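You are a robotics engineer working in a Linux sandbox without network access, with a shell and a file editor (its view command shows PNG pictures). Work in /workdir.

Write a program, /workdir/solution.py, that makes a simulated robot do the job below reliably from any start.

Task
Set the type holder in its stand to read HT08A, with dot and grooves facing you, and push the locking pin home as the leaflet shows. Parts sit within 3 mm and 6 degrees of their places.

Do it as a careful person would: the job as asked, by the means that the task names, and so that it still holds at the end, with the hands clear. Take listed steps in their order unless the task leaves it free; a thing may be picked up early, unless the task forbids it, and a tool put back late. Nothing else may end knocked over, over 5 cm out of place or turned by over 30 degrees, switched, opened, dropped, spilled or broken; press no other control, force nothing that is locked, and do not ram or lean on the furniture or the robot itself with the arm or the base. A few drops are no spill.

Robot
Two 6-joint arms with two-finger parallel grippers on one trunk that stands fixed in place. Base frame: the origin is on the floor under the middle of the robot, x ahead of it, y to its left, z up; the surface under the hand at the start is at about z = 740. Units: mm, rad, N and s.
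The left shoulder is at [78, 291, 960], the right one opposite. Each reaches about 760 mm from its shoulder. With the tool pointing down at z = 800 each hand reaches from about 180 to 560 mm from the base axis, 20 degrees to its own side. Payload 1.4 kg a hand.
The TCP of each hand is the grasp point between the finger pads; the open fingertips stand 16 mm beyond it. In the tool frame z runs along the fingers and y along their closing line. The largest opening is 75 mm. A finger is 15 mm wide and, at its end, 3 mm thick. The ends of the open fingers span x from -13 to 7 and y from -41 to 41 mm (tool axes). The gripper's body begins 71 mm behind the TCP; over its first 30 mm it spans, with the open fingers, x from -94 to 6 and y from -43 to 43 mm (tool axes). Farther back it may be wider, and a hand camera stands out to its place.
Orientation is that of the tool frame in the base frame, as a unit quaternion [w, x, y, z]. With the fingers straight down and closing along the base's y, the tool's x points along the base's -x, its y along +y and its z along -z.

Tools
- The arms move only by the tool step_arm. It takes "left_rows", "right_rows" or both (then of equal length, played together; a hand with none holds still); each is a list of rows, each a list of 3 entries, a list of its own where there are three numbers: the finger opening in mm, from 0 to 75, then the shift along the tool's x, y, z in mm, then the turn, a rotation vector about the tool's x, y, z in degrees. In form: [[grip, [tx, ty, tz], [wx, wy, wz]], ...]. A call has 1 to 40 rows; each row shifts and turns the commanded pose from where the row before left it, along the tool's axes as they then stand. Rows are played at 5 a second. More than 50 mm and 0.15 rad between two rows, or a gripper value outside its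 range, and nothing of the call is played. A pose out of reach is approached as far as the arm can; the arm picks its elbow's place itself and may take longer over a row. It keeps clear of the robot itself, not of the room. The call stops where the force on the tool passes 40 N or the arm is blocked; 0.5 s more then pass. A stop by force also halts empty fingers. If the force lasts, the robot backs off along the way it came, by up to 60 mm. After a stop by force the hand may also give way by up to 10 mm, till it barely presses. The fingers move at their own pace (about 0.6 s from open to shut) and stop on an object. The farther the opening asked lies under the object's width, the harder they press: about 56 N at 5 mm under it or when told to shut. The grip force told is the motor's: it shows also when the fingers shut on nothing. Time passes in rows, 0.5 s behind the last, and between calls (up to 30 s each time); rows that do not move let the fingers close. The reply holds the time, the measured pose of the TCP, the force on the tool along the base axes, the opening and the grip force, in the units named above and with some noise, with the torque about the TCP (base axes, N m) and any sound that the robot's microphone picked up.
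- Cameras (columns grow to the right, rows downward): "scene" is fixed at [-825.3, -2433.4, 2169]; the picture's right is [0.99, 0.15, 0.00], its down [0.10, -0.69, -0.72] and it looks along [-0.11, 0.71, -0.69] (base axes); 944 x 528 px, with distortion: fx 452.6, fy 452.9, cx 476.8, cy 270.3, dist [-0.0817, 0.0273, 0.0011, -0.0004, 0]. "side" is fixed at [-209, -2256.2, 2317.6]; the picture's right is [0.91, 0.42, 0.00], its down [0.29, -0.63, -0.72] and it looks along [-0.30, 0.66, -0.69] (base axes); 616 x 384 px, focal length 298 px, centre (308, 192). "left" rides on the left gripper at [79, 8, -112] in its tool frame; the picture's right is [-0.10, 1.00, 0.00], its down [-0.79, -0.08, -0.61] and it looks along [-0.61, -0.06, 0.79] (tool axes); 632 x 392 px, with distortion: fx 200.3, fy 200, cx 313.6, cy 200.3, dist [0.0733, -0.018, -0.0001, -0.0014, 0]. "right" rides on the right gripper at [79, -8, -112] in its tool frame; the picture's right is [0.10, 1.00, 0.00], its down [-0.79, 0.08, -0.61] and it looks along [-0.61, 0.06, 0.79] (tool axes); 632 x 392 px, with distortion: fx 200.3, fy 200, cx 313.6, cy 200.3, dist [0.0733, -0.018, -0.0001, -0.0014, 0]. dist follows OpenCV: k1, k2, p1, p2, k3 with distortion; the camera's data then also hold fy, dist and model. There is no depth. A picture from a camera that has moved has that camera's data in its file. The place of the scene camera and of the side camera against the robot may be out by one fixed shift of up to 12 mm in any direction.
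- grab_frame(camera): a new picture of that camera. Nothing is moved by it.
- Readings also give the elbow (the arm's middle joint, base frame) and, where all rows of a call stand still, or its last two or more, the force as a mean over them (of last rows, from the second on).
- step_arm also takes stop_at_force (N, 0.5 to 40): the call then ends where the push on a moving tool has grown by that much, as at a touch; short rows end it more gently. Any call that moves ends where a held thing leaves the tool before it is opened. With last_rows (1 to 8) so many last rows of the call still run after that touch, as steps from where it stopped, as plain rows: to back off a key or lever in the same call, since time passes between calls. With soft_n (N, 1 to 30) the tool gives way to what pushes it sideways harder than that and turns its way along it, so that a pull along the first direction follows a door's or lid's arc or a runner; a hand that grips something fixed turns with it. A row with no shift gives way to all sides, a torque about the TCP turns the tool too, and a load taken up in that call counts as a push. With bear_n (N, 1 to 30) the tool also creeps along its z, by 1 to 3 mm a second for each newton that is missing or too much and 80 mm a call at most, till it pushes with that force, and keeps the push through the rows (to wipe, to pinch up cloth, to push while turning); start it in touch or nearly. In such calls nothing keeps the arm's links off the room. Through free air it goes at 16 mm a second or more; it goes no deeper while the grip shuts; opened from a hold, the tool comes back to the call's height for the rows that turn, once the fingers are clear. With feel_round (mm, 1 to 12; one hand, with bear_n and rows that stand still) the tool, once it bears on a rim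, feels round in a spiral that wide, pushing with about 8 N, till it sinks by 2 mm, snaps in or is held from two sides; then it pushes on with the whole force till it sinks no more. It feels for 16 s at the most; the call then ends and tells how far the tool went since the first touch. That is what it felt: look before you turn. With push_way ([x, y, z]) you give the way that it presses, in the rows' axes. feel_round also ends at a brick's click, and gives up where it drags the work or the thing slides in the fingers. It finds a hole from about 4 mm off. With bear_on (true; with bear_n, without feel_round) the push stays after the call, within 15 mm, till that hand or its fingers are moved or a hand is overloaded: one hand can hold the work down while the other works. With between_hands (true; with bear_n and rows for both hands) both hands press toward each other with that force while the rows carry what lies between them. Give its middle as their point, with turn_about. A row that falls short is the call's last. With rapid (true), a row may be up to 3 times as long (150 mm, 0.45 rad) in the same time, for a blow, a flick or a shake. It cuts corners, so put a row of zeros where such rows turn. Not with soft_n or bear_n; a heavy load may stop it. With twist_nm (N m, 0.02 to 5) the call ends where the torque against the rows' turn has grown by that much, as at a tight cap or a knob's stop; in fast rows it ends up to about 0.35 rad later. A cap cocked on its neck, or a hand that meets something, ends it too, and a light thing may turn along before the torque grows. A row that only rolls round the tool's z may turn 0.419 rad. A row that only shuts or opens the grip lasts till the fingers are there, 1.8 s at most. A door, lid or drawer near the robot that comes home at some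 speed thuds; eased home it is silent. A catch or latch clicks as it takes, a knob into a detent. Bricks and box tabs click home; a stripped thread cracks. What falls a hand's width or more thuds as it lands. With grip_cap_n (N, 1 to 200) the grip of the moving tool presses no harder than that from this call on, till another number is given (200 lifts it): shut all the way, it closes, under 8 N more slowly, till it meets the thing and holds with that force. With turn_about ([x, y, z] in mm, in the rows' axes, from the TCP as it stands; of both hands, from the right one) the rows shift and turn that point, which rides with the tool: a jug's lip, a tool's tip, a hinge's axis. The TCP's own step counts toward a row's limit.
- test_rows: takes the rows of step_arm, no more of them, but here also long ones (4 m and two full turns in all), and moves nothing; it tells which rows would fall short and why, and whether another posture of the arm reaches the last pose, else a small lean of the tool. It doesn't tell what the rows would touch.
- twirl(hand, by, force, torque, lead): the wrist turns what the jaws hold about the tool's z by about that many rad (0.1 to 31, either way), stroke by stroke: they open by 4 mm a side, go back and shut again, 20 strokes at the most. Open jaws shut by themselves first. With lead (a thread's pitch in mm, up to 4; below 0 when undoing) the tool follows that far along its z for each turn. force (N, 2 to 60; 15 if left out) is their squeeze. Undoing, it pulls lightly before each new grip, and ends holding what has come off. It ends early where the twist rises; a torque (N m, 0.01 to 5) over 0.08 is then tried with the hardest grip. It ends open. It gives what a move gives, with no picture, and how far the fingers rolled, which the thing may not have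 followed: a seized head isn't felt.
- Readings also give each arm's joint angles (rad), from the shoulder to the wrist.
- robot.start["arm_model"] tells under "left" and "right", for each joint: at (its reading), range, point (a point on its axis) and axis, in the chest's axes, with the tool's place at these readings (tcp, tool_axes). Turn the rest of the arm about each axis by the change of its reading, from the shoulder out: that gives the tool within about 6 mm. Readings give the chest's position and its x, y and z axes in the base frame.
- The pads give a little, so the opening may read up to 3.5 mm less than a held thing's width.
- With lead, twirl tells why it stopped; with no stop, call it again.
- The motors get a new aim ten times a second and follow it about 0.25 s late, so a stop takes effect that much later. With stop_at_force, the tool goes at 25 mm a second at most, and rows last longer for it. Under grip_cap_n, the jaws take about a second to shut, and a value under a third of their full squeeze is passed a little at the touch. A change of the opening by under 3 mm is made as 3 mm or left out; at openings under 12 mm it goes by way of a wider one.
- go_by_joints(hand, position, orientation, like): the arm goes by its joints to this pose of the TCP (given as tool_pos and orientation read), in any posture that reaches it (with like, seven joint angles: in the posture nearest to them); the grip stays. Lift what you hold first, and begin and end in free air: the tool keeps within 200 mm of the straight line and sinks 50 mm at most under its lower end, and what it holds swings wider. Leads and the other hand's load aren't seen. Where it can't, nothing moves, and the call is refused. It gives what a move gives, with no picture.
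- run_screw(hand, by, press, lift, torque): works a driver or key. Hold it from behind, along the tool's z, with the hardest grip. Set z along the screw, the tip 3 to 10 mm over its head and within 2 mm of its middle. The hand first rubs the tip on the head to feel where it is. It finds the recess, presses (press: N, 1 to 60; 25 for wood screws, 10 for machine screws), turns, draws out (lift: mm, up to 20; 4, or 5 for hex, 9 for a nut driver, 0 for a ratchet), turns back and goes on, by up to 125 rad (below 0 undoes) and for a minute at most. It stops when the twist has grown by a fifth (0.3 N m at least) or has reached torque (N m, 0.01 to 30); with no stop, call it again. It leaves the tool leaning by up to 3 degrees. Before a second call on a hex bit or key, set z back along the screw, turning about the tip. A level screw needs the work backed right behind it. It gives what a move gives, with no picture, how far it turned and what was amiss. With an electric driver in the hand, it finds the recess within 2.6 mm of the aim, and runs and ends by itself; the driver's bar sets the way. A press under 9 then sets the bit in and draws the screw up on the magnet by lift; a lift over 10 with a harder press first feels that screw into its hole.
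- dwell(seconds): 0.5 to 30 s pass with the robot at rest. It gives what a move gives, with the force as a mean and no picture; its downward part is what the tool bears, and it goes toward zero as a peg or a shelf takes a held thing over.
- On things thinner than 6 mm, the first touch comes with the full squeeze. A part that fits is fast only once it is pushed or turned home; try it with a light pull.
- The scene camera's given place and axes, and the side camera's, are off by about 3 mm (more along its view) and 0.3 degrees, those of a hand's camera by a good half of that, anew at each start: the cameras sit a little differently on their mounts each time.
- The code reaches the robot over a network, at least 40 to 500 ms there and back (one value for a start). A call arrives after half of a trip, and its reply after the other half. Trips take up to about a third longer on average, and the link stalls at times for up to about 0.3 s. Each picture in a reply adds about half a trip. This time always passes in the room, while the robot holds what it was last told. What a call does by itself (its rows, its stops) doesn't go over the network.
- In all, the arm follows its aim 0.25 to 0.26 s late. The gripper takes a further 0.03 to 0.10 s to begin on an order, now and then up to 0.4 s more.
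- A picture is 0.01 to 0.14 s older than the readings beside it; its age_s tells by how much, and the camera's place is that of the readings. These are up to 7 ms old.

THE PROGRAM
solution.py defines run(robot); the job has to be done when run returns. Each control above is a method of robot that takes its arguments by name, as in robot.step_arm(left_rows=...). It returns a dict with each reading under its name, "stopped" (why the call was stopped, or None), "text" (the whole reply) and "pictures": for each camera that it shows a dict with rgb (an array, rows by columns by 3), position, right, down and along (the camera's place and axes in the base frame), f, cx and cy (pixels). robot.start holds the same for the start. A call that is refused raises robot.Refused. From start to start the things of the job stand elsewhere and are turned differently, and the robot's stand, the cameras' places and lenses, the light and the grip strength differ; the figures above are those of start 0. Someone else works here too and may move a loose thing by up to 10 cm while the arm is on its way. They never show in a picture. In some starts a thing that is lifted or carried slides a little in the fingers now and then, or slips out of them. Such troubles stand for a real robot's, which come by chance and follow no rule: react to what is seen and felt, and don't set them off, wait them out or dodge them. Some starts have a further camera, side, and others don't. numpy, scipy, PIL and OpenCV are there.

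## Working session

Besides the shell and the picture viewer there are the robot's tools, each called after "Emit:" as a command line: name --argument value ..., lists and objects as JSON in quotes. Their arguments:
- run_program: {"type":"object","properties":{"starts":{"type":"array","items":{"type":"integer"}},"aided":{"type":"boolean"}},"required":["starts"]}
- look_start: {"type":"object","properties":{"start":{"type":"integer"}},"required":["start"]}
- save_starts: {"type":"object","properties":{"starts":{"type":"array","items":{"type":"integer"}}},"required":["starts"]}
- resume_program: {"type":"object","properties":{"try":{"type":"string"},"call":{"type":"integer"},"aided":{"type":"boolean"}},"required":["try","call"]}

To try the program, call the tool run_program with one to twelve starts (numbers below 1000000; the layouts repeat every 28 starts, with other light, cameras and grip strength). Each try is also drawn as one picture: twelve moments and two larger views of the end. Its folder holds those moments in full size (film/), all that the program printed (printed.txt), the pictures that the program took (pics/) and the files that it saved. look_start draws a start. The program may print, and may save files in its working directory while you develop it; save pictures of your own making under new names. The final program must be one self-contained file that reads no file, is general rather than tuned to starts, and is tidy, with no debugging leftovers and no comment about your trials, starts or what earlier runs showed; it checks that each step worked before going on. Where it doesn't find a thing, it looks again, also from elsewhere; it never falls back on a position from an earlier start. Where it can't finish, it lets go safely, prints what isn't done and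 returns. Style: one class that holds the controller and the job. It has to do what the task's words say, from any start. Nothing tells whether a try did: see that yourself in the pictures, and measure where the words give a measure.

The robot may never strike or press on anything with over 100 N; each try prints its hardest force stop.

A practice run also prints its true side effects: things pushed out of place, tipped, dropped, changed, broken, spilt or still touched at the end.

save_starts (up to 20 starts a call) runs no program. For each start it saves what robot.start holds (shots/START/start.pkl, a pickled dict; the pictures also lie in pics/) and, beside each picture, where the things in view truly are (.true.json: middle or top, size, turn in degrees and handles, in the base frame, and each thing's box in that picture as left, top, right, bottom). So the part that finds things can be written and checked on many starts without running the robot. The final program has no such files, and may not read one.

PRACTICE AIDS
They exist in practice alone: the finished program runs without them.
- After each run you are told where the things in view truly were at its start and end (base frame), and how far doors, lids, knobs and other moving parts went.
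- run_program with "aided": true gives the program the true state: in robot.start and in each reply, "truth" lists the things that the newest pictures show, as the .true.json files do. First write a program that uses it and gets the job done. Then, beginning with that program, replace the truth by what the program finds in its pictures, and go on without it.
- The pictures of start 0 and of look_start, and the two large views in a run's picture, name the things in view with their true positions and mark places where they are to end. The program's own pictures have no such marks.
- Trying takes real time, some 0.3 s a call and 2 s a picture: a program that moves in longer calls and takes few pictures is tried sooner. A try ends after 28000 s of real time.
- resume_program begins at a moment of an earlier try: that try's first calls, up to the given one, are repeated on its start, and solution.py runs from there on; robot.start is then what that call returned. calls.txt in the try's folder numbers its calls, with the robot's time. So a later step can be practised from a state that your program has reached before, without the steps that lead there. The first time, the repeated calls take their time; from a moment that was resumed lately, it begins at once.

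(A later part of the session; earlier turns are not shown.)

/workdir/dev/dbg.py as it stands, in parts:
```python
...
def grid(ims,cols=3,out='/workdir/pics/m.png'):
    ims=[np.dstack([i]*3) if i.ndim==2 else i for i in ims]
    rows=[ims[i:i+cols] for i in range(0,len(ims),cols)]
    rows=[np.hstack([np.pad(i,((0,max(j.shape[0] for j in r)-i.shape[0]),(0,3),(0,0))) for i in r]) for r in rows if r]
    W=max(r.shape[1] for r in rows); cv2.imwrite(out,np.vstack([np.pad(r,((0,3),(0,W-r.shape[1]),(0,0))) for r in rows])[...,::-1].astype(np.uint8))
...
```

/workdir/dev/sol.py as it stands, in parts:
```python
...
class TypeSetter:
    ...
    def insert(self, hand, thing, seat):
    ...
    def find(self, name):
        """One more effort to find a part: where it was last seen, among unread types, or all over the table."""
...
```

```bash
cd /workdir; cat > dev/bench.py <<'E'
import re,glob,sys,numpy as np
np.set_printoptions(precision=2,suppress=True,linewidth=160)
R=[]
for f in sorted(glob.glob(f'/workdir/runs/{sys.argv[1]}_*/log.txt')):
    for l in open(f):
        if ' plan ' in l and 'low' in l: name=l.split()[3]; hand=l.split()[4]
        if 'BENCH' in l: R.append([float(x) for x in l.split('BENCH')[1].split('[')[0].split()]+[int(f.split('start')[1].split('/')[0])*10+'HT08A'.find(name)])
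R=np.array(R); print(len(R),R[:,0].mean())
for c in range(1,R.shape[1]-4): print(c,{v:(round(R[R[:,c]==v,0].mean(),2),(R[:,c]==v).sum()) for v in np.unique(R[:,c])})
for c in range(R.shape[1]-4,R.shape[1]-1): print(c,[round(R[(R[:,c]>=a)&(R[:,c]<=a+1),0].mean(),2) for a in(-2,-1,0,1)])
print({int(v):round(R[R[:,-1]==v,0].mean(),2) for v in np.unique(R[:,-1])})
for a,b in((1,2),(1,3),(2,3),(1,4)): print(a,b,{(u,v):round(R[(R[:,a]==u)&(R[:,b]==v),0].mean(),2) for u in np.unique(R[:,a]) for v in np.unique(R[:,b])})
E
python3 dev/bench.py 062 | sed 's/np.float64//g;s/np.int64//g'; grep -n "!!\|NONE" runs/062_*/log.txt | cut -c1-200; grep -h "BENCH 0" runs/062_*/log.txt | cut -d' ' -f5- | head -50
```

```text
300 0.8633333333333333
1 {(0.0): ((0.79), (95)), (1.5): ((0.88), (97)), (3.0): ((0.92), (108))}
2 {(14.0): ((0.84), (159)), (21.0): ((0.89), (141))}
3 {(4.2): ((0.85), (150)), (5.8): ((0.88), (150))}
4 {(3.5): ((0.88), (158)), (5.0): ((0.85), (142))}
5 [(0.88), (0.89), (0.86), (0.83)]
6 [(0.87), (0.9), (0.86), (0.82)]
7 [(0.82), (0.9), (0.88), (0.83)]
{10: (0.93), 11: (1.0), 12: (1.0), 13: (0.93), 14: (0.87), 20: (1.0), 21: (0.93), 22: (0.8), 23: (0.87), 24: (0.93), 50: (0.87), 51: (0.2), 52: (0.93), 53: (1.0), 54: (1.0), 90: (0.87), 91: (0.87), 92: (0.8), 93: (0.73), 94: (0.73)}
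1 2 {((0.0), (14.0)): (0.72), ((0.0), (21.0)): (0.85), ((1.5), (14.0)): (0.87), ((1.5), (21.0)): (0.88), ((3.0), (14.0)): (0.9), ((3.0), (21.0)): (0.93)}
1 3 {((0.0), (4.2)): (0.81), ((0.0), (5.8)): (0.77), ((1.5), (4.2)): (0.85), ((1.5), (5.8)): (0.9), ((3.0), (4.2)): (0.87), ((3.0), (5.8)): (0.96)}
2 3 {((14.0), (4.2)): (0.86), ((14.0), (5.8)): (0.82), ((21.0), (4.2)): (0.83), ((21.0), (5.8)): (0.94)}
1 4 {((0.0), (3.5)): (0.84), ((0.0), (5.0)): (0.73), ((1.5), (3.5)): (0.88), ((1.5), (5.0)): (0.87), ((3.0), (3.5)): (0.91), ((3.0), (5.0)): (0.92)}
runs/062_start1/log.txt:121:[1040 t2065] !! the type 8 didn't go in
runs/062_start2/log.txt:6:[71 t144] !! the type 0 is not in the grip
runs/062_start5/log.txt:71:[589 t1282] !! the type T didn't go in
runs/062_start5/log.txt:77:[608 t1323] !! the type T didn't go in
runs/062_start9/log.txt:48:[374 t757] !! the left arm stopped short: stopped in row 4 (left hand): the held thing left the tool; the commanded pose is now the measured one
runs/062_start9/log.txt:106:[855 t1695] !! the type 0 didn't go in
runs/062_start9/log.txt:112:[873 t1727] !! the type 0 didn't go in
runs/062_start9/log.txt:118:[888 t1756] !! the type 0 didn't go in
runs/062_start9/log.txt:124:[903 t1785] !! the type 0 didn't go in
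runs/062_start9/log.txt:166:[1192 t2336] !! the type 8 didn't go in
runs/062_start9/log.txt:172:[1211 t2368] !! the type 8 didn't go in
runs/062_start9/log.txt:178:[1230 t2400] !! the type 8 didn't go in
runs/062_start9/log.txt:212:[1474 t2874] !! the type A didn't go in
runs/062_start9/log.txt:218:[1492 t2907] !! the type A didn't go in
BENCH 0 0.0 21 4.2 5.0 -0.9 1.4 1.4 [-2.8 2.9 -1.4]1 [6.5 0.4 -1.8]-0 [7.8 -0.6 -1.0]5
BENCH 0 0.0 14 5.8 5.0 -0.7 1.9 1.0 [-5.5 3.2 -2.2]1 [-1.4 -8.5 -1.0]5 [0.5 -8.3 -1.2]9
BENCH 0 1.5 14 5.8 5.0 0.5 1.0 -0.3 [-3.7 5.0 -0.2]0 [6.3 -1.1 1.5]0 [6.7 -2.1 0.6]7
BENCH 0 1.5 14 5.8 3.5 0.5 0.0 -1.4 [-5.3 4.2 -0.7]6 [-2.6 0.0 -1.2]5 [-1.4 -1.3 0.9]9
BENCH 0 3.0 14 4.2 3.5 0.5 0.5 -0.2 [-3.9 -0.3 -0.9]2 [1.4 -4.3 -0.9]4 [4.6 -4.6 0.2]6
BENCH 0 1.5 21 5.8 3.5 0.9 1.1 -1.3 [-3.8 3.4 -0.0]1 [5.8 1.3 1.3]3 [6.9 1.1 1.6]6
BENCH 0 0.0 14 4.2 5.0 1.8 1.3 -1.0 [-4.3 1.1 -1.8]2 [2.3 -3.7 0.3]2 [2.8 -3.9 0.7]9
BENCH 0 1.5 14 4.2 5.0 2.0 -1.9 1.5 [-5.0 0.5 -2.3]-0 [3.3 -2.6 -1.2]4 [4.1 -3.1 -1.3]9
BENCH 0 0.0 14 4.2 3.5 1.0 1.3 -0.6 [-5.4 1.8 0.0]5 [-0.4 -2.6 1.2]2 [2.1 -2.7 2.0]6
BENCH 0 3.0 14 4.2 3.5 -1.5 -1.3 0.6 [-5.1 3.8 -1.5]8 [-1.4 1.1 -2.7]6 [-0.6 0.1 -1.6]11
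BENCH 0 3.0 21 4.2 3.5 -0.5 1.0 -1.3 [-4.6 1.8 -1.3]10 [-2.4 2.1 -0.7]4 [-0.3 1.4 1.1]14
BENCH 0 0.0 14 5.8 3.5 -1.8 -1.8 1.5 [-3.1 -5.3 -3.4]1 [0.4 6.6 -1.5]2 [1.0 7.5 -2.7]6
BENCH 0 0.0 21 4.2 3.5 1.6 1.5 -1.4 [-2.5 -3.5 -3.1]-1 [1.6 3.4 1.2]1 [0.3 2.6 -0.5]9
BENCH 0 1.5 21 4.2 5.0 -0.4 -0.2 -0.1 [-7.1 4.2 0.7]8 [-2.3 2.6 2.1]1 [-2.6 2.6 -1.1]7
BENCH 0 1.5 14 5.8 5.0 -1.4 0.4 -1.3 [-5.6 4.0 -2.5]7 [-3.4 2.9 -4.0]4 [-1.9 3.5 -2.7]10 [-2.9 3.4 -4.4]19
BENCH 0 0.0 21 5.8 5.0 -1.4 -0.1 -0.7 [-6.8 4.0 -1.3]13 [-6.3 4.6 -0.8]4 [-2.7 2.9 -3.0]12 [-3.8 2.6 -4.8]22
BENCH 0 1.5 14 5.8 5.0 -1.6 -1.5 -0.7 [-4.8 2.3 -2.1]4 [-2.9 1.4 -2.3]-2 [-2.4 2.4 -1.6]7
BENCH 0 1.5 14 4.2 3.5 -2.0 1.2 -0.5 [-4.3 3.9 -3.1]3 [-3.3 3.6 -4.0]2 [-2.0 3.9 -3.7]8 [-3.4 2.9 -5.7]17
BENCH 0 0.0 21 4.2 5.0 -0.1 0.2 0.5 [-4.3 2.1 0.3]12 [-4.8 2.6 0.6]4 [-3.6 3.3 -2.3]5 [-5.1 2.1 -4.9]18
BENCH 0 1.5 21 4.2 3.5 1.2 0.4 0.3 [-5.2 2.1 0.7]8 [-4.2 1.9 1.3]5 [-3.8 3.3 0.0]7
BENCH 0 3.0 21 5.8 5.0 0.8 -0.8 -1.5 [-7.5 2.8 -0.5]8 [-5.4 2.4 -0.8]5 [-2.5 1.9 -2.0]10
BENCH 0 3.0 14 5.8 3.5 -1.1 1.2 -1.4 [-3.6 4.0 -3.3]2 [-3.7 3.9 -5.1]0 [-1.2 3.6 -2.2]7 [-2.9 2.4 -4.3]18
BENCH 0 3.0 14 4.2 5.0 1.5 0.6 -0.4 [-5.7 2.6 -1.0]2 [-4.0 1.9 -3.5]-1 [-3.4 2.4 -1.5]5
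BENCH 0 3.0 14 4.2 5.0 1.1 -1.8 -0.4 [-6.3 1.5 -2.0]4 [-4.1 0.6 -4.4]1 [-2.5 0.4 -2.0]6 [-3.1 0.5 -3.3]15
BENCH 0 3.0 21 4.2 3.5 1.3 1.1 1.1 [-5.0 3.0 -0.3]9 [-4.1 3.3 -0.2]6 [-3.0 3.9 -1.6]7
BENCH 0 0.0 21 5.8 3.5 1.0 -1.3 -0.1 [-2.3 3.6 -1.1]4 [-1.4 -1.7 -1.3]-1 [-5.4 4.9 1.3]5
BENCH 0 0.0 14 4.2 5.0 1.1 -1.7 1.3 [-4.7 -4.2 -2.2]6 [9.2 12.4 -0.7]-0 [8.7 9.5 -0.8]5
BENCH 0 0.0 14 5.8 5.0 -1.9 -0.5 -1.3 [-4.5 -5.7 -0.8]6 [11.9 7.6 1.7]2 [9.5 7.3 1.5]4
BENCH 0 0.0 21 4.2 5.0 0.3 -0.9 1.5 [-2.5 1.1 -2.6]1 [6.4 -0.6 -2.4]-0 [6.9 -1.6 -2.5]6
BENCH 0 0.0 14 5.8 5.0 0.6 1.1 0.8 [-4.0 1.9 -0.5]2 [4.2 -9.9 -0.6]1 [5.1 -8.6 -0.6]5
BENCH 0 0.0 14 5.8 5.0 1.7 0.7 0.0 [-6.5 3.6 -1.7]7 [0.3 -5.7 -0.4]6 [2.3 -4.5 -0.7]7
BENCH 0 0.0 21 4.2 3.5 0.9 0.9 0.8 [-4.4 1.6 -2.4]1 [2.7 0.8 -1.1]2 [5.5 0.3 -1.1]5
BENCH 0 1.5 14 4.2 3.5 -0.7 -1.2 0.7 [-3.9 2.4 -1.4]2 [1.1 -2.9 -0.4]-1 [3.0 -3.2 -0.8]5
BENCH 0 0.0 14 5.8 3.5 2.0 -0.0 0.5 [-6.1 1.5 -2.7]5 [-0.3 -4.2 -0.8]1 [2.3 -3.2 -1.2]11
BENCH 0 1.5 21 4.2 3.5 1.7 1.9 1.3 [-1.5 3.2 -0.9]6 [7.7 2.2 -2.0]2 [7.3 2.0 -0.8]5
BENCH 0 0.0 14 5.8 5.0 -0.8 -1.1 0.1 [-5.1 2.8 -0.8]7 [5.3 -1.7 0.6]-0 [5.1 -1.7 -0.3]8
BENCH 0 3.0 14 4.2 5.0 1.6 1.9 0.3 [-5.2 -1.3 -2.0]7 [5.7 -4.5 -1.8]5 [4.8 -3.8 -1.4]7
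BENCH 0 0.0 21 4.2 5.0 1.5 -1.6 1.4 [-5.1 0.6 -2.7]0 [0.1 -3.0 -3.7]-1 [6.4 -3.0 -2.0]4
BENCH 0 0.0 14 5.8 3.5 0.0 1.6 0.8 [-4.5 2.8 -2.8]1 [4.0 -4.1 -1.3]1 [4.6 -4.1 -1.5]8
BENCH 0 1.5 21 4.2 5.0 -1.4 1.4 0.8 [-3.6 2.6 -2.4]-1 [9.3 -2.0 -1.9]3 [9.9 -3.6 -0.7]7
BENCH 0 0.0 14 5.8 3.5 0.8 -1.0 -1.3 [-5.6 3.0 -0.8]5 [6.6 -4.1 0.7]-1 [7.8 -3.2 0.6]7
```

```bash
cd /workdir; ./L 5 | grep -v BENCH | sed -n '/CK T/,/CK 0/p' | cut -c1-200;  ./L 9 | grep -v BENCH | sed -n '/CK 0/,$p' | grep "plan\|lead\|grip" | cut -c1-170; ./L 2 | head -12 | cut -c1-200
```

```text
[346 t771] == CK T
[346 t771] plan T left c14.4 o30 [0. 0. 0.] x[ 0.   1.  -0.2] z[-0.  -0.2 -1. ] rest [380.  340.  761.5] [ 0.  0. 45.]
[349 t785]   place m118 [-2.8 -1.1 -1.0 0.0 -0.0 -0.3] a0.79 n84 [0.0 -0.0 -0.1 -0.1 -0.3 -0.9]
[351 t788]   place m71 [-1.6 -0.0 -0.5 0.0 -0.0 -0.1] a0.76 n84 [0.5 -0.0 -0.1 0.0 -0.2 -0.3]
[363 t811]   ONE VIEW
[363 t811]   grip w13.2 a0.71 anch 0.00/130 slip [0.2 -0.3 1.0 -0.0 -0.3 -0.1] corr [0.4 -0.7 -0.6 -0.1 0.2 -0.1]
[368 t823] == CK T
[368 t823] plan T left c4.1 o30 [3. 0. 6.] x[-1.  0.  0.] z[-0.  0. -1.] low [7.0 -7.0 0.0]
[370 t828]   place m135 [-1.0 0.3 -0.4 -0.0 0.1 0.1] a0.79 n84 [-1.7 1.5 -0.1 -0.0 -0.4 0.7]
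[372 t831]   place m98 [-0.7 0.3 0.0 -0.1 -0.0 0.1] a0.76 n84 [0.0 -0.0 -0.1 0.0 -0.4 -1.0]
[387 t862]   grip w13.0 a0.36 anch 0.76/169 0.52/100 slip [-2.8 0.5 2.5 -0.4 0.1 -0.1] corr [-0.7 -2.4 -1.5 -0.3 0.1 0.1]
[390 t865]   grip w13.0 a0.32 anch 0.68/150 0.52/103 slip [-0.2 -0.2 -0.4 -0.0 1.3 -0.1] corr [0.1 -1.9 -0.8 -0.2 -0.0 -0.2]
[428 t947]   grip w13.0 a0.32 anch 0.71/145 0.52/99 slip [-1.0 -0.5 -1.1 0.0 0.4 -0.1] corr [-1.3 -3.0 -1.5 -0.3 -0.1 0.0]
[468 t1030]   grip w13.2 a0.36 anch 0.70/140 0.50/93 slip [0.1 0.3 1.0 -0.1 -0.7 -0.0] corr [-3.4 -4.2 -1.2 -0.1 0.1 0.2]
[505 t1106]   grip w13.0 a0.17 anch 0.70/141 0.46/97 slip [-0.7 -0.3 -0.1 0.0 -0.1 -0.0] corr [-4.6 -4.9 -1.9 -0.5 -0.1 0.2]
[541 t1181]   grip w13.2 a0.23 anch 0.72/141 0.40/99 slip [-0.6 -0.6 -0.6 0.0 -0.0 -0.0] corr [-4.5 -5.8 -1.1 -0.4 0.1 0.2]
[578 t1256]   grip w13.0 a0.26 anch 0.72/139 0.40/97 slip [-0.6 -0.5 -1.1 0.1 0.5 -0.0] corr [-5.7 -6.1 -0.9 -0.4 0.5 0.4]
[588 t1279]   lead False [-3.7 2.6 -2.5]6 [-2.2 1.8 -4.8]-1 [-0.4 1.2 -2.9]11 [-1.5 0.2 -4.5]18
[589 t1282] !! the type T didn't go in
[590 t1285] == CK T
[590 t1285] plan T left c6.4 oinf [-2.85  1.39  6.2 ] x[-1.  0. -0.] z[ 0. -0. -1.] low [7.0 -7.0 0.0]
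[595 t1291]   grip w13.0 a0.50 anch 0.75/121 0.55/97 slip [-0.4 -0.2 10.4 0.3 2.2 -0.1] corr [0.6 -1.1 -2.9 -0.0 -0.1 0.1]
[598 t1296]   grip w13.0 a0.46 anch 0.74/108 0.53/93 slip [0.2 0.0 -0.2 0.2 0.2 -0.0] corr [0.5 -0.9 -2.0 -0.1 0.0 0.2]
[607 t1320]   lead False [-5.8 6.3 3.8]11 [0.2 -2.4 1.1]-0 [1.4 -3.2 -1.0]-0
[608 t1323] !! the type T didn't go in
[609 t1326] == CK T
[609 t1326] plan T left c9.2 oinf [-4.    1.47 16.22] x[-1.   0.  -0.1] z[ 0.1  0.  -1. ] low [7.0 -7.0 0.0]
[613 t1331]   grip w13.0 a0.66 anch 0.72/175 0.55/99 slip [-0.5 0.3 7.8 0.8 -7.3 -0.2] corr [1.2 -1.0 -1.7 0.4 -0.4 -0.2]
[618 t1339]   grip w13.0 a0.66 anch 0.72/153 0.55/78 slip [0.3 0.1 -0.4 0.9 0.2 -0.1] corr [1.3 -1.4 -0.7 0.3 -0.1 0.2]
[629 t1364]   lead True [-4.9 1.6 -2.8]6 [-0.2 -0.6 -4.8]1 [2.9 -2.4 -9.2]-1 [0.5 -1.4 -13.7]1 [-0.2 -1.2 -20.7]11
[637 t1380]   seat a0.66 [0.69, 0.68] [0.1 0.6 0.1 -0.9 0.4 -0.2] 
[637 t1380] == CK 0
[637 t1269] plan 0 left c4.5 o30 [ 3.  0. 11.] x[-1.   0.  -0.2] z[ 0.2  0.  -1. ] low [7.0 -7.0 0.0]
[652 t1296]   grip w13.3 a0.55 anch 0.60/134 0.58/165 slip [-1.2 0.3 0.3 0.3 0.7 0.1] corr [-0.5 -0.2 -1.3 0.6 -0.3 0.3]
[655 t1299]   grip w13.3 a0.49 anch 0.56/106 0.56/164 slip [0.2 0.1 -0.1 0.1 0.6 -0.0] corr [0.9 0.0 -1.6 0.5 -0.4 0.3]
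[697 t1381]   grip w12.9 a0.50 anch 0.55/101 0.56/168 slip [0.3 0.3 -0.5 -0.0 0.3 0.1] corr [1.5 -0.1 -1.6 0.5 -0.4 0.3]
[734 t1453]   grip w12.9 a0.48 anch 0.56/100 0.56/157 slip [-0.2 -0.1 0.4 0.1 0.1 -0.0] corr [1.7 0.3 -1.9 0.4 -0.4 0.0]
[774 t1530]   grip w12.9 a0.50 anch 0.58/109 0.55/159 slip [0.0 -0.1 -0.2 0.1 -0.0 -0.0] corr [1.9 0.1 -1.7 0.4 -0.4 0.1]
[805 t1596]   grip w12.9 a0.49 anch 0.58/106 0.56/163 slip [0.1 -0.1 -0.3 0.1 -0.1 -0.1] corr [1.5 0.2 -1.5 0.4 -0.4 0.3]
[845 t1673]   grip w12.9 a0.52 anch 0.56/101 0.56/160 slip [-0.2 0.1 0.3 0.1 -0.2 0.0] corr [1.7 0.2 -1.9 0.4 -0.4 -0.0]
[854 t1692]   lead False [-4.7 1.7 -1.0]7 [4.3 -7.8 0.2]-1 [4.0 -7.1 -0.1]8
[856 t1698] plan 0 left c4.5 oinf [ 1.83 -0.67 10.72] x[-1.  -0.  -0.2] z[ 0.2  0.  -1. ] low [7.0 -7.0 0.0]
[860 t1702]   grip w12.9 a0.58 anch 0.61/118 0.57/162 slip [-0.4 -0.1 -0.0 0.0 -2.0 -0.2] corr [1.7 0.8 -1.4 0.6 -0.4 0.3]
[863 t1705]   grip w12.9 a0.53 anch 0.58/96 0.57/162 slip [0.3 0.0 0.0 0.1 0.9 -0.0] corr [1.9 0.4 -2.1 0.4 -0.5 0.1]
[872 t1724]   lead False [-4.3 2.4 -1.1]3 [3.8 -3.9 0.6]2 [5.8 -3.3 -0.1]5
[874 t1730] plan 0 left c7.5 oinf [ 1.86 -0.62 10.61] x[-1.   0.  -0.2] z[ 0.2  0.  -1. ] low [7.0 -7.0 0.0]
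[878 t1734]   grip w12.9 a0.59 anch 0.60/117 0.57/157 slip [-0.0 0.1 0.5 0.2 1.5 -0.3] corr [1.2 0.5 -1.7 0.6 -0.3 0.2]
[881 t1738]   grip w12.9 a0.54 anch 0.59/106 0.57/158 slip [0.2 0.1 -0.2 -0.2 -0.0 0.1] corr [0.9 -0.0 -1.9 0.4 -0.6 0.1]
[887 t1753]   lead False [-4.1 1.3 -1.8]6 [3.9 -4.3 -0.6]1 [2.8 -3.1 -0.7]9
[889 t1759] plan 0 left c10.5 oinf [ 1.71 -0.84 10.95] x[-1.   0.  -0.2] z[ 0.2  0.  -1. ] low [7.0 -7.0 0.0]
[893 t1763]   grip w12.9 a0.60 anch 0.61/125 0.59/160 slip [0.1 0.1 -0.0 0.2 -0.1 0.2] corr [0.9 0.3 -0.8 0.6 -0.4 0.1]
[896 t1767]   grip w12.9 a0.52 anch 0.57/105 0.57/157 slip [-0.1 -0.1 0.8 0.0 -0.5 -0.0] corr [1.0 -0.2 -2.2 0.3 -0.5 0.1]
[902 t1782]   lead False [-6.1 3.0 -1.1]6 [4.8 -3.3 0.3]0 [3.9 -2.6 0.1]7
[904 t1788] plan 0 left c13.5 oinf [ 1.7  -0.89 11.72] x[-1.   0.  -0.2] z[ 0.2  0.  -1. ] low [7.0 -7.0 0.0]
[908 t1793]   grip w12.9 a0.57 anch 0.59/119 0.58/162 slip [-0.8 -0.2 0.5 -0.2 -2.7 -0.2] corr [1.8 0.1 -0.5 0.7 -0.3 0.0]
[911 t1796]   grip w12.9 a0.56 anch 0.61/105 0.56/162 slip [0.6 -0.0 -0.5 0.1 0.8 -0.0] corr [1.6 0.2 -1.6 0.4 -0.4 0.0]
[922 t1819]   lead True [-4.3 1.5 -1.9]5 [1.4 -0.5 -4.0]-1 [2.7 -1.3 -7.8]0 [0.2 -0.6 -12.2]4 [-0.6 -0.9 -15.1]17
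[930 t1835] plan 8 left c4.5 o30 [ 3.  0. 11.] x[-1.   0.  -0.2] z[ 0.2  0.  -1. ] low [7.0 -7.0 0.0]
[949 t1865]   grip w12.9 a0.44 anch 0.60/140 0.54/166 slip [-0.2 0.9 -1.2 -0.5 -5.6 0.2] corr [0.8 -0.5 -1.2 0.4 0.1 0.3]
[950 t1869] plan 8 left c12.1 oinf [ 3.99 -0.84  9.43] x[-1.  -0.  -0.1] z[ 0.1 -0.  -1. ] rest [400.  340.  761.5] [0. 0. 0.]
[955 t1881]   grip w12.9 a0.43 anch 0.00/69 0.00/31 slip [-0.8 0.1 0.0 0.9 -2.4 0.1] corr [0.2 1.8 -0.1 -0.0 0.1 -0.2]
[964 t1896] plan 8 left c4.5 o30 [ 3.  0. 11.] x[-1.   0.  -0.2] z[ 0.2  0.  -1. ] low [7.0 -7.0 0.0]
[984 t1932]   grip w12.9 a0.56 anch 0.61/141 0.54/162 slip [-1.4 0.5 0.5 0.3 1.5 0.2] corr [-0.3 -0.6 -1.8 0.5 -0.2 0.5]
[987 t1935]   grip w12.9 a0.42 anch 0.54/115 0.52/157 slip [0.2 0.3 -0.1 -0.1 0.3 -0.0] corr [0.7 -0.8 -1.5 0.5 -0.3 0.4]
[1027 t2012]   grip w12.9 a0.45 anch 0.56/116 0.52/155 slip [-0.6 -0.2 2.0 0.3 -0.7 -0.1] corr [0.5 0.6 -2.8 0.3 -0.4 0.2]
[1065 t2085]   grip w12.9 a0.46 anch 0.55/120 0.52/152 slip [-0.0 0.2 0.6 -0.2 -0.3 0.1] corr [1.7 -0.1 -2.8 0.4 -0.3 0.2]
[1107 t2165]   grip w12.9 a0.51 anch 0.55/120 0.52/158 slip [-0.2 -0.1 0.3 0.1 -0.1 -0.0] corr [1.1 -0.2 -2.7 0.2 -0.2 0.2]
[1146 t2243]   grip w12.9 a0.53 anch 0.54/120 0.53/157 slip [-0.1 -0.1 0.1 0.1 -0.0 0.0] corr [1.3 -0.3 -2.0 0.3 -0.2 0.2]
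[1182 t2315]   grip w12.9 a0.50 anch 0.54/117 0.51/156 slip [-0.1 -0.1 0.4 0.2 -0.1 0.1] corr [1.5 -0.2 -2.8 0.3 -0.3 0.2]
[1191 t2333]   lead False [-6.9 1.6 -1.9]4 [3.6 -6.4 -1.0]0 [3.4 -5.9 -0.9]9
[1193 t2339] plan 8 left c7.7 oinf [-0.01 -0.65 14.21] x[-1.  -0.  -0.2] z[ 0.2  0.  -1. ] low [7.0 -7.0 0.0]
[1198 t2343]   grip w12.9 a0.60 anch 0.61/130 0.53/160 slip [-0.3 -0.0 -1.3 0.0 -4.0 -0.1] corr [1.6 0.3 -1.3 0.3 -0.1 -0.1]
[1201 t2346]   grip w12.9 a0.58 anch 0.58/119 0.52/152 slip [0.5 0.0 -0.5 0.3 0.6 -0.0] corr [1.7 0.3 -1.7 0.2 -0.2 0.0]
[1210 t2365]   lead False [-5.6 1.3 -0.8]5 [7.6 -3.8 0.2]-0 [7.3 -3.4 0.3]5
[1212 t2371] plan 8 left c7.6 oinf [ 1.34 -0.68 12.4 ] x[-1.  -0.  -0.1] z[ 0.1  0.  -1. ] low [7.0 -7.0 0.0]
[1217 t2375]   grip w12.9 a0.67 anch 0.60/124 0.52/160 slip [-0.5 -0.0 0.6 0.0 -0.4 -0.2] corr [1.6 0.1 -1.7 0.3 0.0 0.0]
[1220 t2378]   grip w12.9 a0.65 anch 0.59/118 0.52/160 slip [0.6 0.1 -0.6 0.1 0.5 0.0] corr [1.2 -0.2 -1.7 0.3 -0.1 0.2]
[1229 t2397]   lead False [-5.4 2.3 -1.2]7 [3.5 -4.0 -0.2]2 [3.1 -3.3 -0.1]6
[1231 t2403] plan 8 left c10.6 oinf [ 1.35 -0.73 12.38] x[-1.   0.  -0.1] z[ 0.1  0.  -1. ] low [7.0 -7.0 0.0]
[1236 t2408]   grip w12.9 a0.68 anch 0.62/128 0.53/161 slip [-0.4 0.0 -0.1 -0.1 -1.6 -0.2] corr [0.7 -0.3 -1.3 0.3 0.0 0.2]
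[1239 t2411]   grip w12.9 a0.64 anch 0.61/119 0.52/158 slip [0.4 -0.0 -0.2 0.1 0.8 0.0] corr [0.7 -0.4 -1.9 0.3 -0.0 0.3]
[1245 t2428]   lead True [-3.4 3.0 -0.7]7 [3.1 -2.4 0.3]4 [2.9 -1.5 -4.5]0 [2.1 -1.3 -11.1]4 [0.1 -1.0 -14.1]17
[1253 t2444] plan A left c5.2 o30 [ 3.  0. 15.] x[-0.9  0.  -0.3] z[ 0.3  0.  -0.9] low [7.0 -7.0 0.0]
[1268 t2471]   grip w12.9 a0.54 anch 0.57/150 0.51/147 slip [-1.4 0.7 -0.9 0.4 1.8 0.2] corr [-1.1 -1.2 -0.8 0.3 0.3 0.4]
[1271 t2474]   grip w12.9 a0.44 anch 0.51/119 0.49/147 slip [0.1 0.1 -0.0 -0.0 0.2 0.1] corr [0.6 -0.5 -1.3 0.3 0.0 0.2]
[1309 t2547]   grip w12.9 a0.48 anch 0.54/124 0.48/152 slip [-0.5 -0.0 0.6 -0.1 0.3 0.1] corr [1.1 -0.3 -2.7 0.2 -0.2 -0.0]
[1351 t2628]   grip w12.9 a0.46 anch 0.51/120 0.50/143 slip [0.6 -0.0 -0.8 0.0 0.2 0.0] corr [1.0 -0.1 -1.2 0.2 0.1 -0.1]
[1391 t2706]   grip w12.9 a0.49 anch 0.52/116 0.49/141 slip [-0.2 0.0 0.3 0.1 0.0 -0.1] corr [0.9 -0.1 -1.5 0.4 0.3 -0.1]
[1428 t2778]   grip w12.9 a0.52 anch 0.53/120 0.47/133 slip [-0.3 -0.0 0.5 -0.1 -0.0 -0.0] corr [0.9 -0.2 -2.4 0.3 -0.2 -0.1]
[1464 t2852]   grip w12.9 a0.51 anch 0.54/122 0.47/146 slip [-0.2 0.0 0.6 -0.2 -0.3 0.1] corr [0.8 -0.4 -2.9 0.2 -0.2 -0.1]
[1473 t2871]   lead False [-4.1 0.4 -1.5]7 [2.6 -3.7 -0.3]3 [5.9 -4.4 0.1]9
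[1475 t2877] plan A left c9.8 oinf [ 0.54 -0.75 14.69] x[-0.9 -0.  -0.4] z[ 0.4  0.  -0.9] low [7.0 -7.0 0.0]
[1479 t2882]   grip w12.9 a0.57 anch 0.56/125 0.49/146 slip [0.2 0.0 -0.6 -0.1 -0.1 -0.2] corr [0.9 0.3 -1.7 0.3 0.4 -0.1]
[1482 t2885]   grip w12.9 a0.47 anch 0.52/127 0.49/151 slip [0.1 -0.0 0.0 0.1 0.0 0.2] corr [0.5 -0.0 -2.3 0.1 -0.1 -0.1]
[1491 t2904]   lead False [-4.1 1.6 -1.1]2 [6.0 -7.1 0.4]0 [7.6 -7.3 0.4]4
[1493 t2910] plan A left c12.8 oinf [ 1.03 -0.77 14.29] x[-0.9 -0.  -0.4] z[ 0.4  0.  -0.9] low [7.0 -7.0 0.0]
[1497 t2915]   grip w12.9 a0.55 anch 0.57/127 0.50/150 slip [-0.7 -0.3 -0.2 -0.1 -2.9 -0.1] corr [1.1 0.2 -2.0 0.3 0.4 -0.1]
[1500 t2919]   grip w12.9 a0.50 anch 0.54/123 0.48/141 slip [0.4 0.1 0.0 0.1 1.3 -0.1] corr [1.1 0.1 -2.2 0.3 -0.1 -0.0]
[1510 t2941]   lead True [-3.2 1.7 -1.7]7 [3.0 -2.0 -0.4]2 [2.6 -1.0 -6.7]1 [0.7 -0.6 -11.7]2 [0.1 0.1 -18.6]0
runs/062_start2
[62 t106] stock holder:0.69 pin:0.58 M:0.81 V:0.83 H:0.75 T:0.76 8:0.78 X:0.85 0:0.78? A:0.79 unread 1 stand [471.84  98.96 740.14] [ -0.04   0.16 -90.29]
[62 t106] == CK holder
[62 t106] plan 0 left c16.5 o30 [0. 3. 0.] x[-0. -0. -1.] z[-0. -1.  0.] rest [320. 360. 747.] [90.  0. 90.]
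[64 t136]   place m174 [-1.1 -0.6 -0.3 0.1 0.1 -0.1] a0.55 n62 [2.4 1.1 -0.1 -0.4 -0.1 0.0]
[66 t137]   place m200 [-1.1 0.2 -1.0 0.3 0.2 -0.1] a0.56 n45 [0.7 0.3 -0.1 -0.1 -0.0 -0.0]
[71 t144] !! the type 0 is not in the grip
[74 t149] == CK holder
[74 t149] plan holder left c4.6 o43 [ 0.   0.  -9.5] x[-1.  0.  0.] z[-0.  0. -1.] low [-0.0 -9.0 -0.0]
[76 t151]   place m173 [-0.8 -0.2 -0.2 0.1 0.1 -0.0] a0.81 n177 [-0.0 0.2 -0.1 -0.0 0.0 -0.1]
[78 t153]   place m178 [-0.5 -0.0 -0.1 0.2 0.1 0.0] a0.78 n177 [0.1 -0.1 -0.0 -0.1 0.1 0.0]
[88 t172]   grip w27.0 a0.59 anch 0.65/145 0.48/52 slip [0.6 0.8 -1.3 -0.4 0.2 -0.2] corr [1.8 -4.0 -0.3 -0.2 -0.1 -0.3]
```

```bash
cd /workdir; python3 - <<'E'
import sys; sys.path.insert(0,'dev')
from dbg import *
F=['062_start5/387_grip','062_start5/595_grip','062_start5/613_grip','062_start5/372_place','062_start2/064_place','062_start2/066_place']
I=[cv2.imread(f'runs/{f}.png')[...,::-1] for f in F]
grid([I[0],I[1],I[2],np.hstack([I[3][:400,:400],I[4][:400,:400]])],2)
E
```

```text
(no output)
```

View /workdir/pics/m.png

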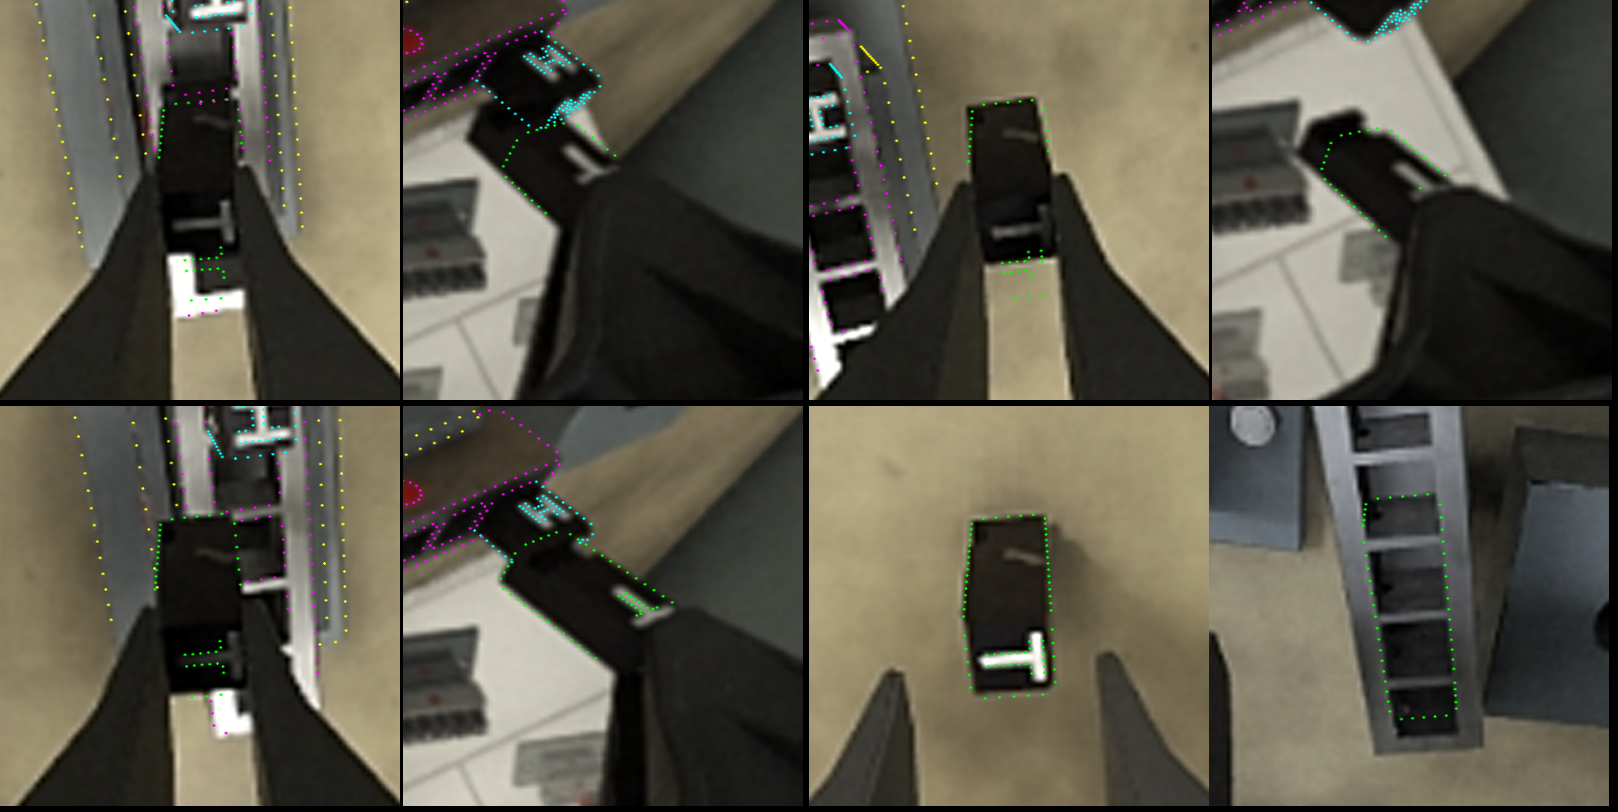

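```bash
cd /workdir; cat src/f_read.py; grep -n "def edge_score" -A22 src/e_room.py; grep -n "def distinct" -A16 src/e_room.py
```

```text
# ---------------------------------------------------------------- reading the types

WORD = "HT08A"
READABLE = 18
PEN = 1.05  # half the width of a stroke


def oval(y, wide, high):
    angles = np.linspace(0, 2 * np.pi, 17)
    return list(zip(wide * np.cos(angles), y + high * np.sin(angles)))


STROKES = {"H": [[(-3.2, -4.4), (-3.2, 4.4)], [(3.2, -4.4), (3.2, 4.4)], [(-3.2, 0), (3.2, 0)]],
           "T": [[(-3.5, 4.3), (3.5, 4.3)], [(0, 4.3), (0, -4.4)]],
           "0": [oval(0, 2.8, 4.4)],
           "8": [oval(2.3, 2.2, 2.1), oval(-2.1, 2.6, 2.3)],
           "A": [[(-4.1, -4.3), (0, 4.5), (4.1, -4.3)], [(-2.7, -1.5), (2.7, -1.5)]],
           "V": [[(-3.7, 4.5), (0, -4.4), (3.7, 4.5)]],
           "M": [[(-3.8, -4.4), (-3.8, 4.4), (0, -0.5), (3.8, 4.4), (3.8, -4.4)]],
           "X": [[(-3.9, -4.4), (3.9, 4.4)], [(-3.9, 4.4), (3.9, -4.4)]]}
LETTERS = "".join(STROKES)
TYPE_TURNS = (rx((0, 180))[:, None] @ rz((0, 90, 180, 270))).reshape(-1, 4, 4)
LETTER_FACES = (shift(z=21.5), shift(0, -7, 8) @ rx(90))
FACE = lattice(*[np.arange(-12, 12) + 0.5] * 2, [0]).reshape(24, 24, 3) * 0.8


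def segments(letter):
    return [(np.r_[a, 0], np.r_[b, 0]) for stroke in STROKES[letter] for a, b in zip(stroke, stroke[1:])]


def ink_distance(letter, P):
    return cKDTree(np.vstack([spaced(a, b, 0.3) for a, b in segments(letter)])).query(P)[0] - PEN


def letter_edges(letter):
    """The outlines of a type's letters, on its top and its front."""
    edges = []
    for a, b in segments(letter):
        count = round(norm(b - a) / 1.2) or 1
        for out in np.outer((-1, 1), np.cross(EZ, unit(b - a))):
            edges += [[a + (b - a) * (k + 0.5) / count + PEN * out, unit(b - a), EZ, EZ, out] for k in range(count)]
    edges = np.array(edges)
    edges = edges[ink_distance(letter, edges[:, 0] + 0.3 * edges[:, 4]) > 0.25]
    return np.vstack([edges @ face[:3, :3].T + np.outer(np.eye(5)[0], face[:3, 3]) for face in LETTER_FACES])


def face_patterns():
    """The spectra of the letters and of what lies beyond each side of their face."""
    patterns = [np.clip(0.5 - ink_distance(letter, FACE) / 0.8, 0, 1) for letter in LETTERS]
    patterns += [np.clip(0.5 + (side * FACE[..., k] - 7) / 0.8, 0, 1) for k in (0, 1) for side in (-1, 1)]
    return np.fft.rfft2(np.pad(patterns, ((0, 0), (8, 8), (8, 8)), mode="edge"))


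PATTERNS = face_patterns()
LETTERED = {letter: make_shape([TYPE.edges, letter_edges(letter)], TYPE.boxes) for letter in LETTERS}


def detailed(thing):
    """A thing's shape with all the edges that are known of it."""
    return LETTERED[thing.name] if thing.shape is TYPE and thing.sure else thing.shape


def read_face(view, face, others):
    """Evidence for each letter on a face, against its being blank."""
    corners = apply(face, lattice((-5, 5), (-5, 5), [0.5]))
    if unit(view.pose[:3, 3] - face[:3, 3]) @ face[:3, 2] < 0.25 or not in_sight(view, corners, others).all():
        return np.zeros(len(LETTERS))
    uv = project(view, apply(face, FACE))
    J = np.stack([uv[13, 12] - uv[12, 12], uv[12, 13] - uv[12, 12]], axis=1)
    waves = np.stack(np.meshgrid(np.fft.fftfreq(40), np.fft.rfftfreq(40), indexing="ij"), axis=-1)
    fading = np.exp(-0.5 * (2 * np.pi * 0.75 * norm(waves @ np.linalg.inv(J))) ** 2)
    patterns = np.fft.irfft2(PATTERNS * fading)[:, 12:28, 12:28].reshape(len(PATTERNS), -1)
    nudges = lattice(*[np.arange(-3, 4) * 0.4] * 2)
    seen = sample(view.grey, uv[4:20, 4:20].reshape(-1, 2) + nudges[:, None], cv2.INTER_CUBIC)
    plain = np.linalg.qr(np.c_[patterns[len(LETTERS):].T, np.ones(256)])[0]
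    letters, seen = (A - A @ plain @ plain.T for A in (patterns[:len(LETTERS)], seen))
    overlap, power = seen @ letters.T, np.sum(letters ** 2, axis=1)
    contrast = np.maximum(overlap / power, 0.3)
    total = np.sum(seen ** 2, axis=1, keepdims=True) + 256 * 0.02 ** 2
    left = 1 - (2 * contrast * overlap - contrast ** 2 * power) / total
    details = min(256 * abs(np.linalg.det(J)), 200) / 15
    return np.max(-details * np.log(left) - 0.6 * norm(nudges)[:, None] ** 2, axis=0)


def read_view(view, pose, others):
    """Evidence for each way round of a type at a pose, and each letter."""
    return np.array([sum(read_face(view, pose @ turn @ face, others) for face in LETTER_FACES) for turn in TYPE_TURNS])


def read_type(thing, evidence, others):
    """Adds evidence to what is known of a type, and turns its pose so that its letters are on top and in front."""
    tally = thing.tally + evidence + np.zeros((len(TYPE_TURNS), len(LETTERS)))
    taken = [other.name for other in others if other.sure]
    scores = tally - [8 * (letter in taken) for letter in LETTERS]
    turn, letter = np.unravel_index(scores.argmax(), scores.shape)
    thing.pose, thing.name, thing.evidence = thing.pose @ TYPE_TURNS[turn], LETTERS[letter], scores.max()
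    thing.tally = tally[angle_between((TYPE_TURNS[turn] @ TYPE_TURNS)[:, None], TYPE_TURNS).argmin(axis=1)]
    thing.sure = thing.evidence > max(READABLE, np.sort(scores.ravel())[-2] + 9)


def as_shown(thing, view, others):
    """A thing as one picture shows it, which may be a little out of place."""
    return refit(sighting(thing.shape, thing.pose), [view], spread(2, 0.5), across_view(view, thing.pose[:3, 3], 4), others,
                 reaches=(2, 1.5, 1.5), wobble=0.01)


def type_poses(seed, black, views):
    """Likely poses of a type that covers the seed: standing, lying or leaning."""
    steps = np.arange(-3, 4) * 2.5
    spots, along = seed[:2] + lattice(steps, steps), shift(z=np.arange(-16, 17, 4))
    families = [(shift(*spots.T, TABLE + 21.5 + floor), range(0, 90, 15), 2) for floor in (0, PLATE)]
    families += [(shift(*spots[::2].T, TABLE + 7)[:, None, None] @ pointing(10, 0, 0)[:18, None] @ ry(90) @ along, [0], 3),
                 (shift(*(seed + lattice(*[steps[1:-1]] * 3)[::2]).T)[:, None, None] @ pointing(15)[:, None] @ ry(90) @ along,
                  range(0, 90, 30), 4)]
    shell = np.array([(15 * np.cos(a), 15 * np.sin(a), z) for z in (-12, 0, 12) for a in np.arange(6) + 0.5])
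    likely = []
    for poses, rolls, count in families:
        poses = poses.reshape(-1, 4, 4)
        line = apply(poses, np.outer(np.linspace(-17, 17, 5), EZ))
        fill = at_voxels(black, line, 1).mean(axis=1) - (line[..., 2].min(axis=1) < TABLE + 2)
        poses, fill = poses[np.argsort(-fill)[:1500]], np.sort(fill)[::-1][:1500]
        fill -= 0.4 * at_voxels(black, apply(poses, shell), 1).mean(axis=1)
        poses = distinct(poses, fill, 150 // len(rolls), np.outer((-20, 20), EZ), 3)
        poses = (poses[:, None] @ rz(rolls)).reshape(-1, 4, 4)
        likely.append(distinct(poses, edge_score(TYPE.edges[::4], poses, views, 1), count, TYPE.skin[::12], 14))
    poses, scores = climb(TYPE.edges[::3], np.concatenate(likely), views, [(1.2, 4, 1), (1, 3, 0), (0.6, 2, 0)], tries=25)
    return distinct(poses, scores, 3, np.outer((-20, 20), EZ), 4)


def find_types(views, votes, region, others, tries=26):
    """Everything in the region that may be a type, best first."""
    black = votes[BLACK] / (votes.sum(axis=0) + 0.5) * region * ~inside_things(others, 1)
    peaks, found = ndimage.gaussian_filter(black, 1), []
    for _ in range(tries):
        if peaks.max() < 0.35:
            break
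        seed = VOXELS[peaks.argmax()]
        peaks[(norm(VOXELS - seed) < 12).reshape(GRID)] = 0
        near, known = views_of(views, seed), [*others, *(thing for thing in found if thing.evidence > READABLE)]
        fits = [refit(sighting(TYPE, pose), near, others=known, reaches=(3, 2, 1.5, 1.5))
                for pose in type_poses(seed, ndimage.gaussian_filter(black, 0.6), near)]
        for thing in fits:
            read_type(thing, sum(read_view(view, thing.pose, known) for view in near), known)
        found.append(max(fits, key=merit))
        peaks[inside_things(found[-1:], 6)] = 0
        black[inside_things(found[-1:], 2)] *= found[-1].evidence < READABLE
    found.sort(key=merit, reverse=True)
    solid = [other for other in others if other.shape is TYPE]
    return [thing for i, thing in enumerate(found) if all(overlap(thing, other) < 0.15 for other in found[:i] + solid)]


def merit(thing):
    return thing.evidence + 100 * thing.agreement


def overlap(thing, other):
    inner = lattice((-4, 4), (-4, 4), (-18, -9, 0, 9, 18))
    return np.mean(box_distance(apply(inv(other.pose) @ thing.pose, inner), other.shape.boxes) < 0)
94:def edge_score(edges, poses, views, level):
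95-    """How well the edges lie on those of the pictures at each pose."""
96-    poses, edges = poses.astype(np.float32), edges.astype(np.float32)
97-    total, count = np.zeros(len(poses)), np.zeros(len(poses))
98-    for view in views:
99-        near = np.flatnonzero(lookup(view.clear, project(view, poses[:, :3, 3]))
100-                              * (norm(poses[:, :3, 3] - view.pose[:3, 3]) < 450))
101-        if len(near):
102-            seen = inv(view.pose).astype(np.float32) @ poses[near]
103-            uv = to_pixels(view.lens, apply(seen, edges[:, 0]))
104-            along = doubled(to_pixels(view.lens, apply(seen, edges[:, 0] + edges[:, 1])) - uv)
105-            shown = facing(edges, -np.einsum("nji,nj->ni", seen[:, :3, :3], seen[:, :3, 3])) * lookup(view.clear, uv)
106-            total[near] += np.sum(np.sum(sample(view.fields[level], uv) * along, axis=2) * shown, axis=1)
107-            count[near] += shown.sum(axis=1)
108-    return total / (count + 0.4 * len(edges))
109-
110-
111-def distinct(poses, scores, count, reach, gap):
112-    """The best poses that differ by gap at the points in reach."""
113-    order = np.argsort(-scores)[:200 * count]
114-    marks, kept = apply(poses[order], reach).reshape(len(order), -1), []
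115-    open_ = np.ones(len(order), bool)
116-    while open_.any() and len(kept) < count:
111:def distinct(poses, scores, count, reach, gap):
112-    """The best poses that differ by gap at the points in reach."""
113-    order = np.argsort(-scores)[:200 * count]
114-    marks, kept = apply(poses[order], reach).reshape(len(order), -1), []
115-    open_ = np.ones(len(order), bool)
116-    while open_.any() and len(kept) < count:
117-        kept.append(open_.argmax())
118-        open_ &= norm(marks - marks[kept[-1]]) > gap
119-    return poses[order[kept]]
120-
121-
122-def climb(edges, poses, views, rounds, turning=(1, 1, 1), tries=40):
123-    """Shakes each pose towards a better score, by (mm, degrees, blur level) a round."""
124-    random = np.random.default_rng(0)
125-    for move, degrees, level in rounds:
126-        x = random.normal(size=(len(poses), tries, 6)) * np.r_[[move] * 3, np.radians(degrees) * np.array(turning)]
127-        x[:, 0] = 0
```

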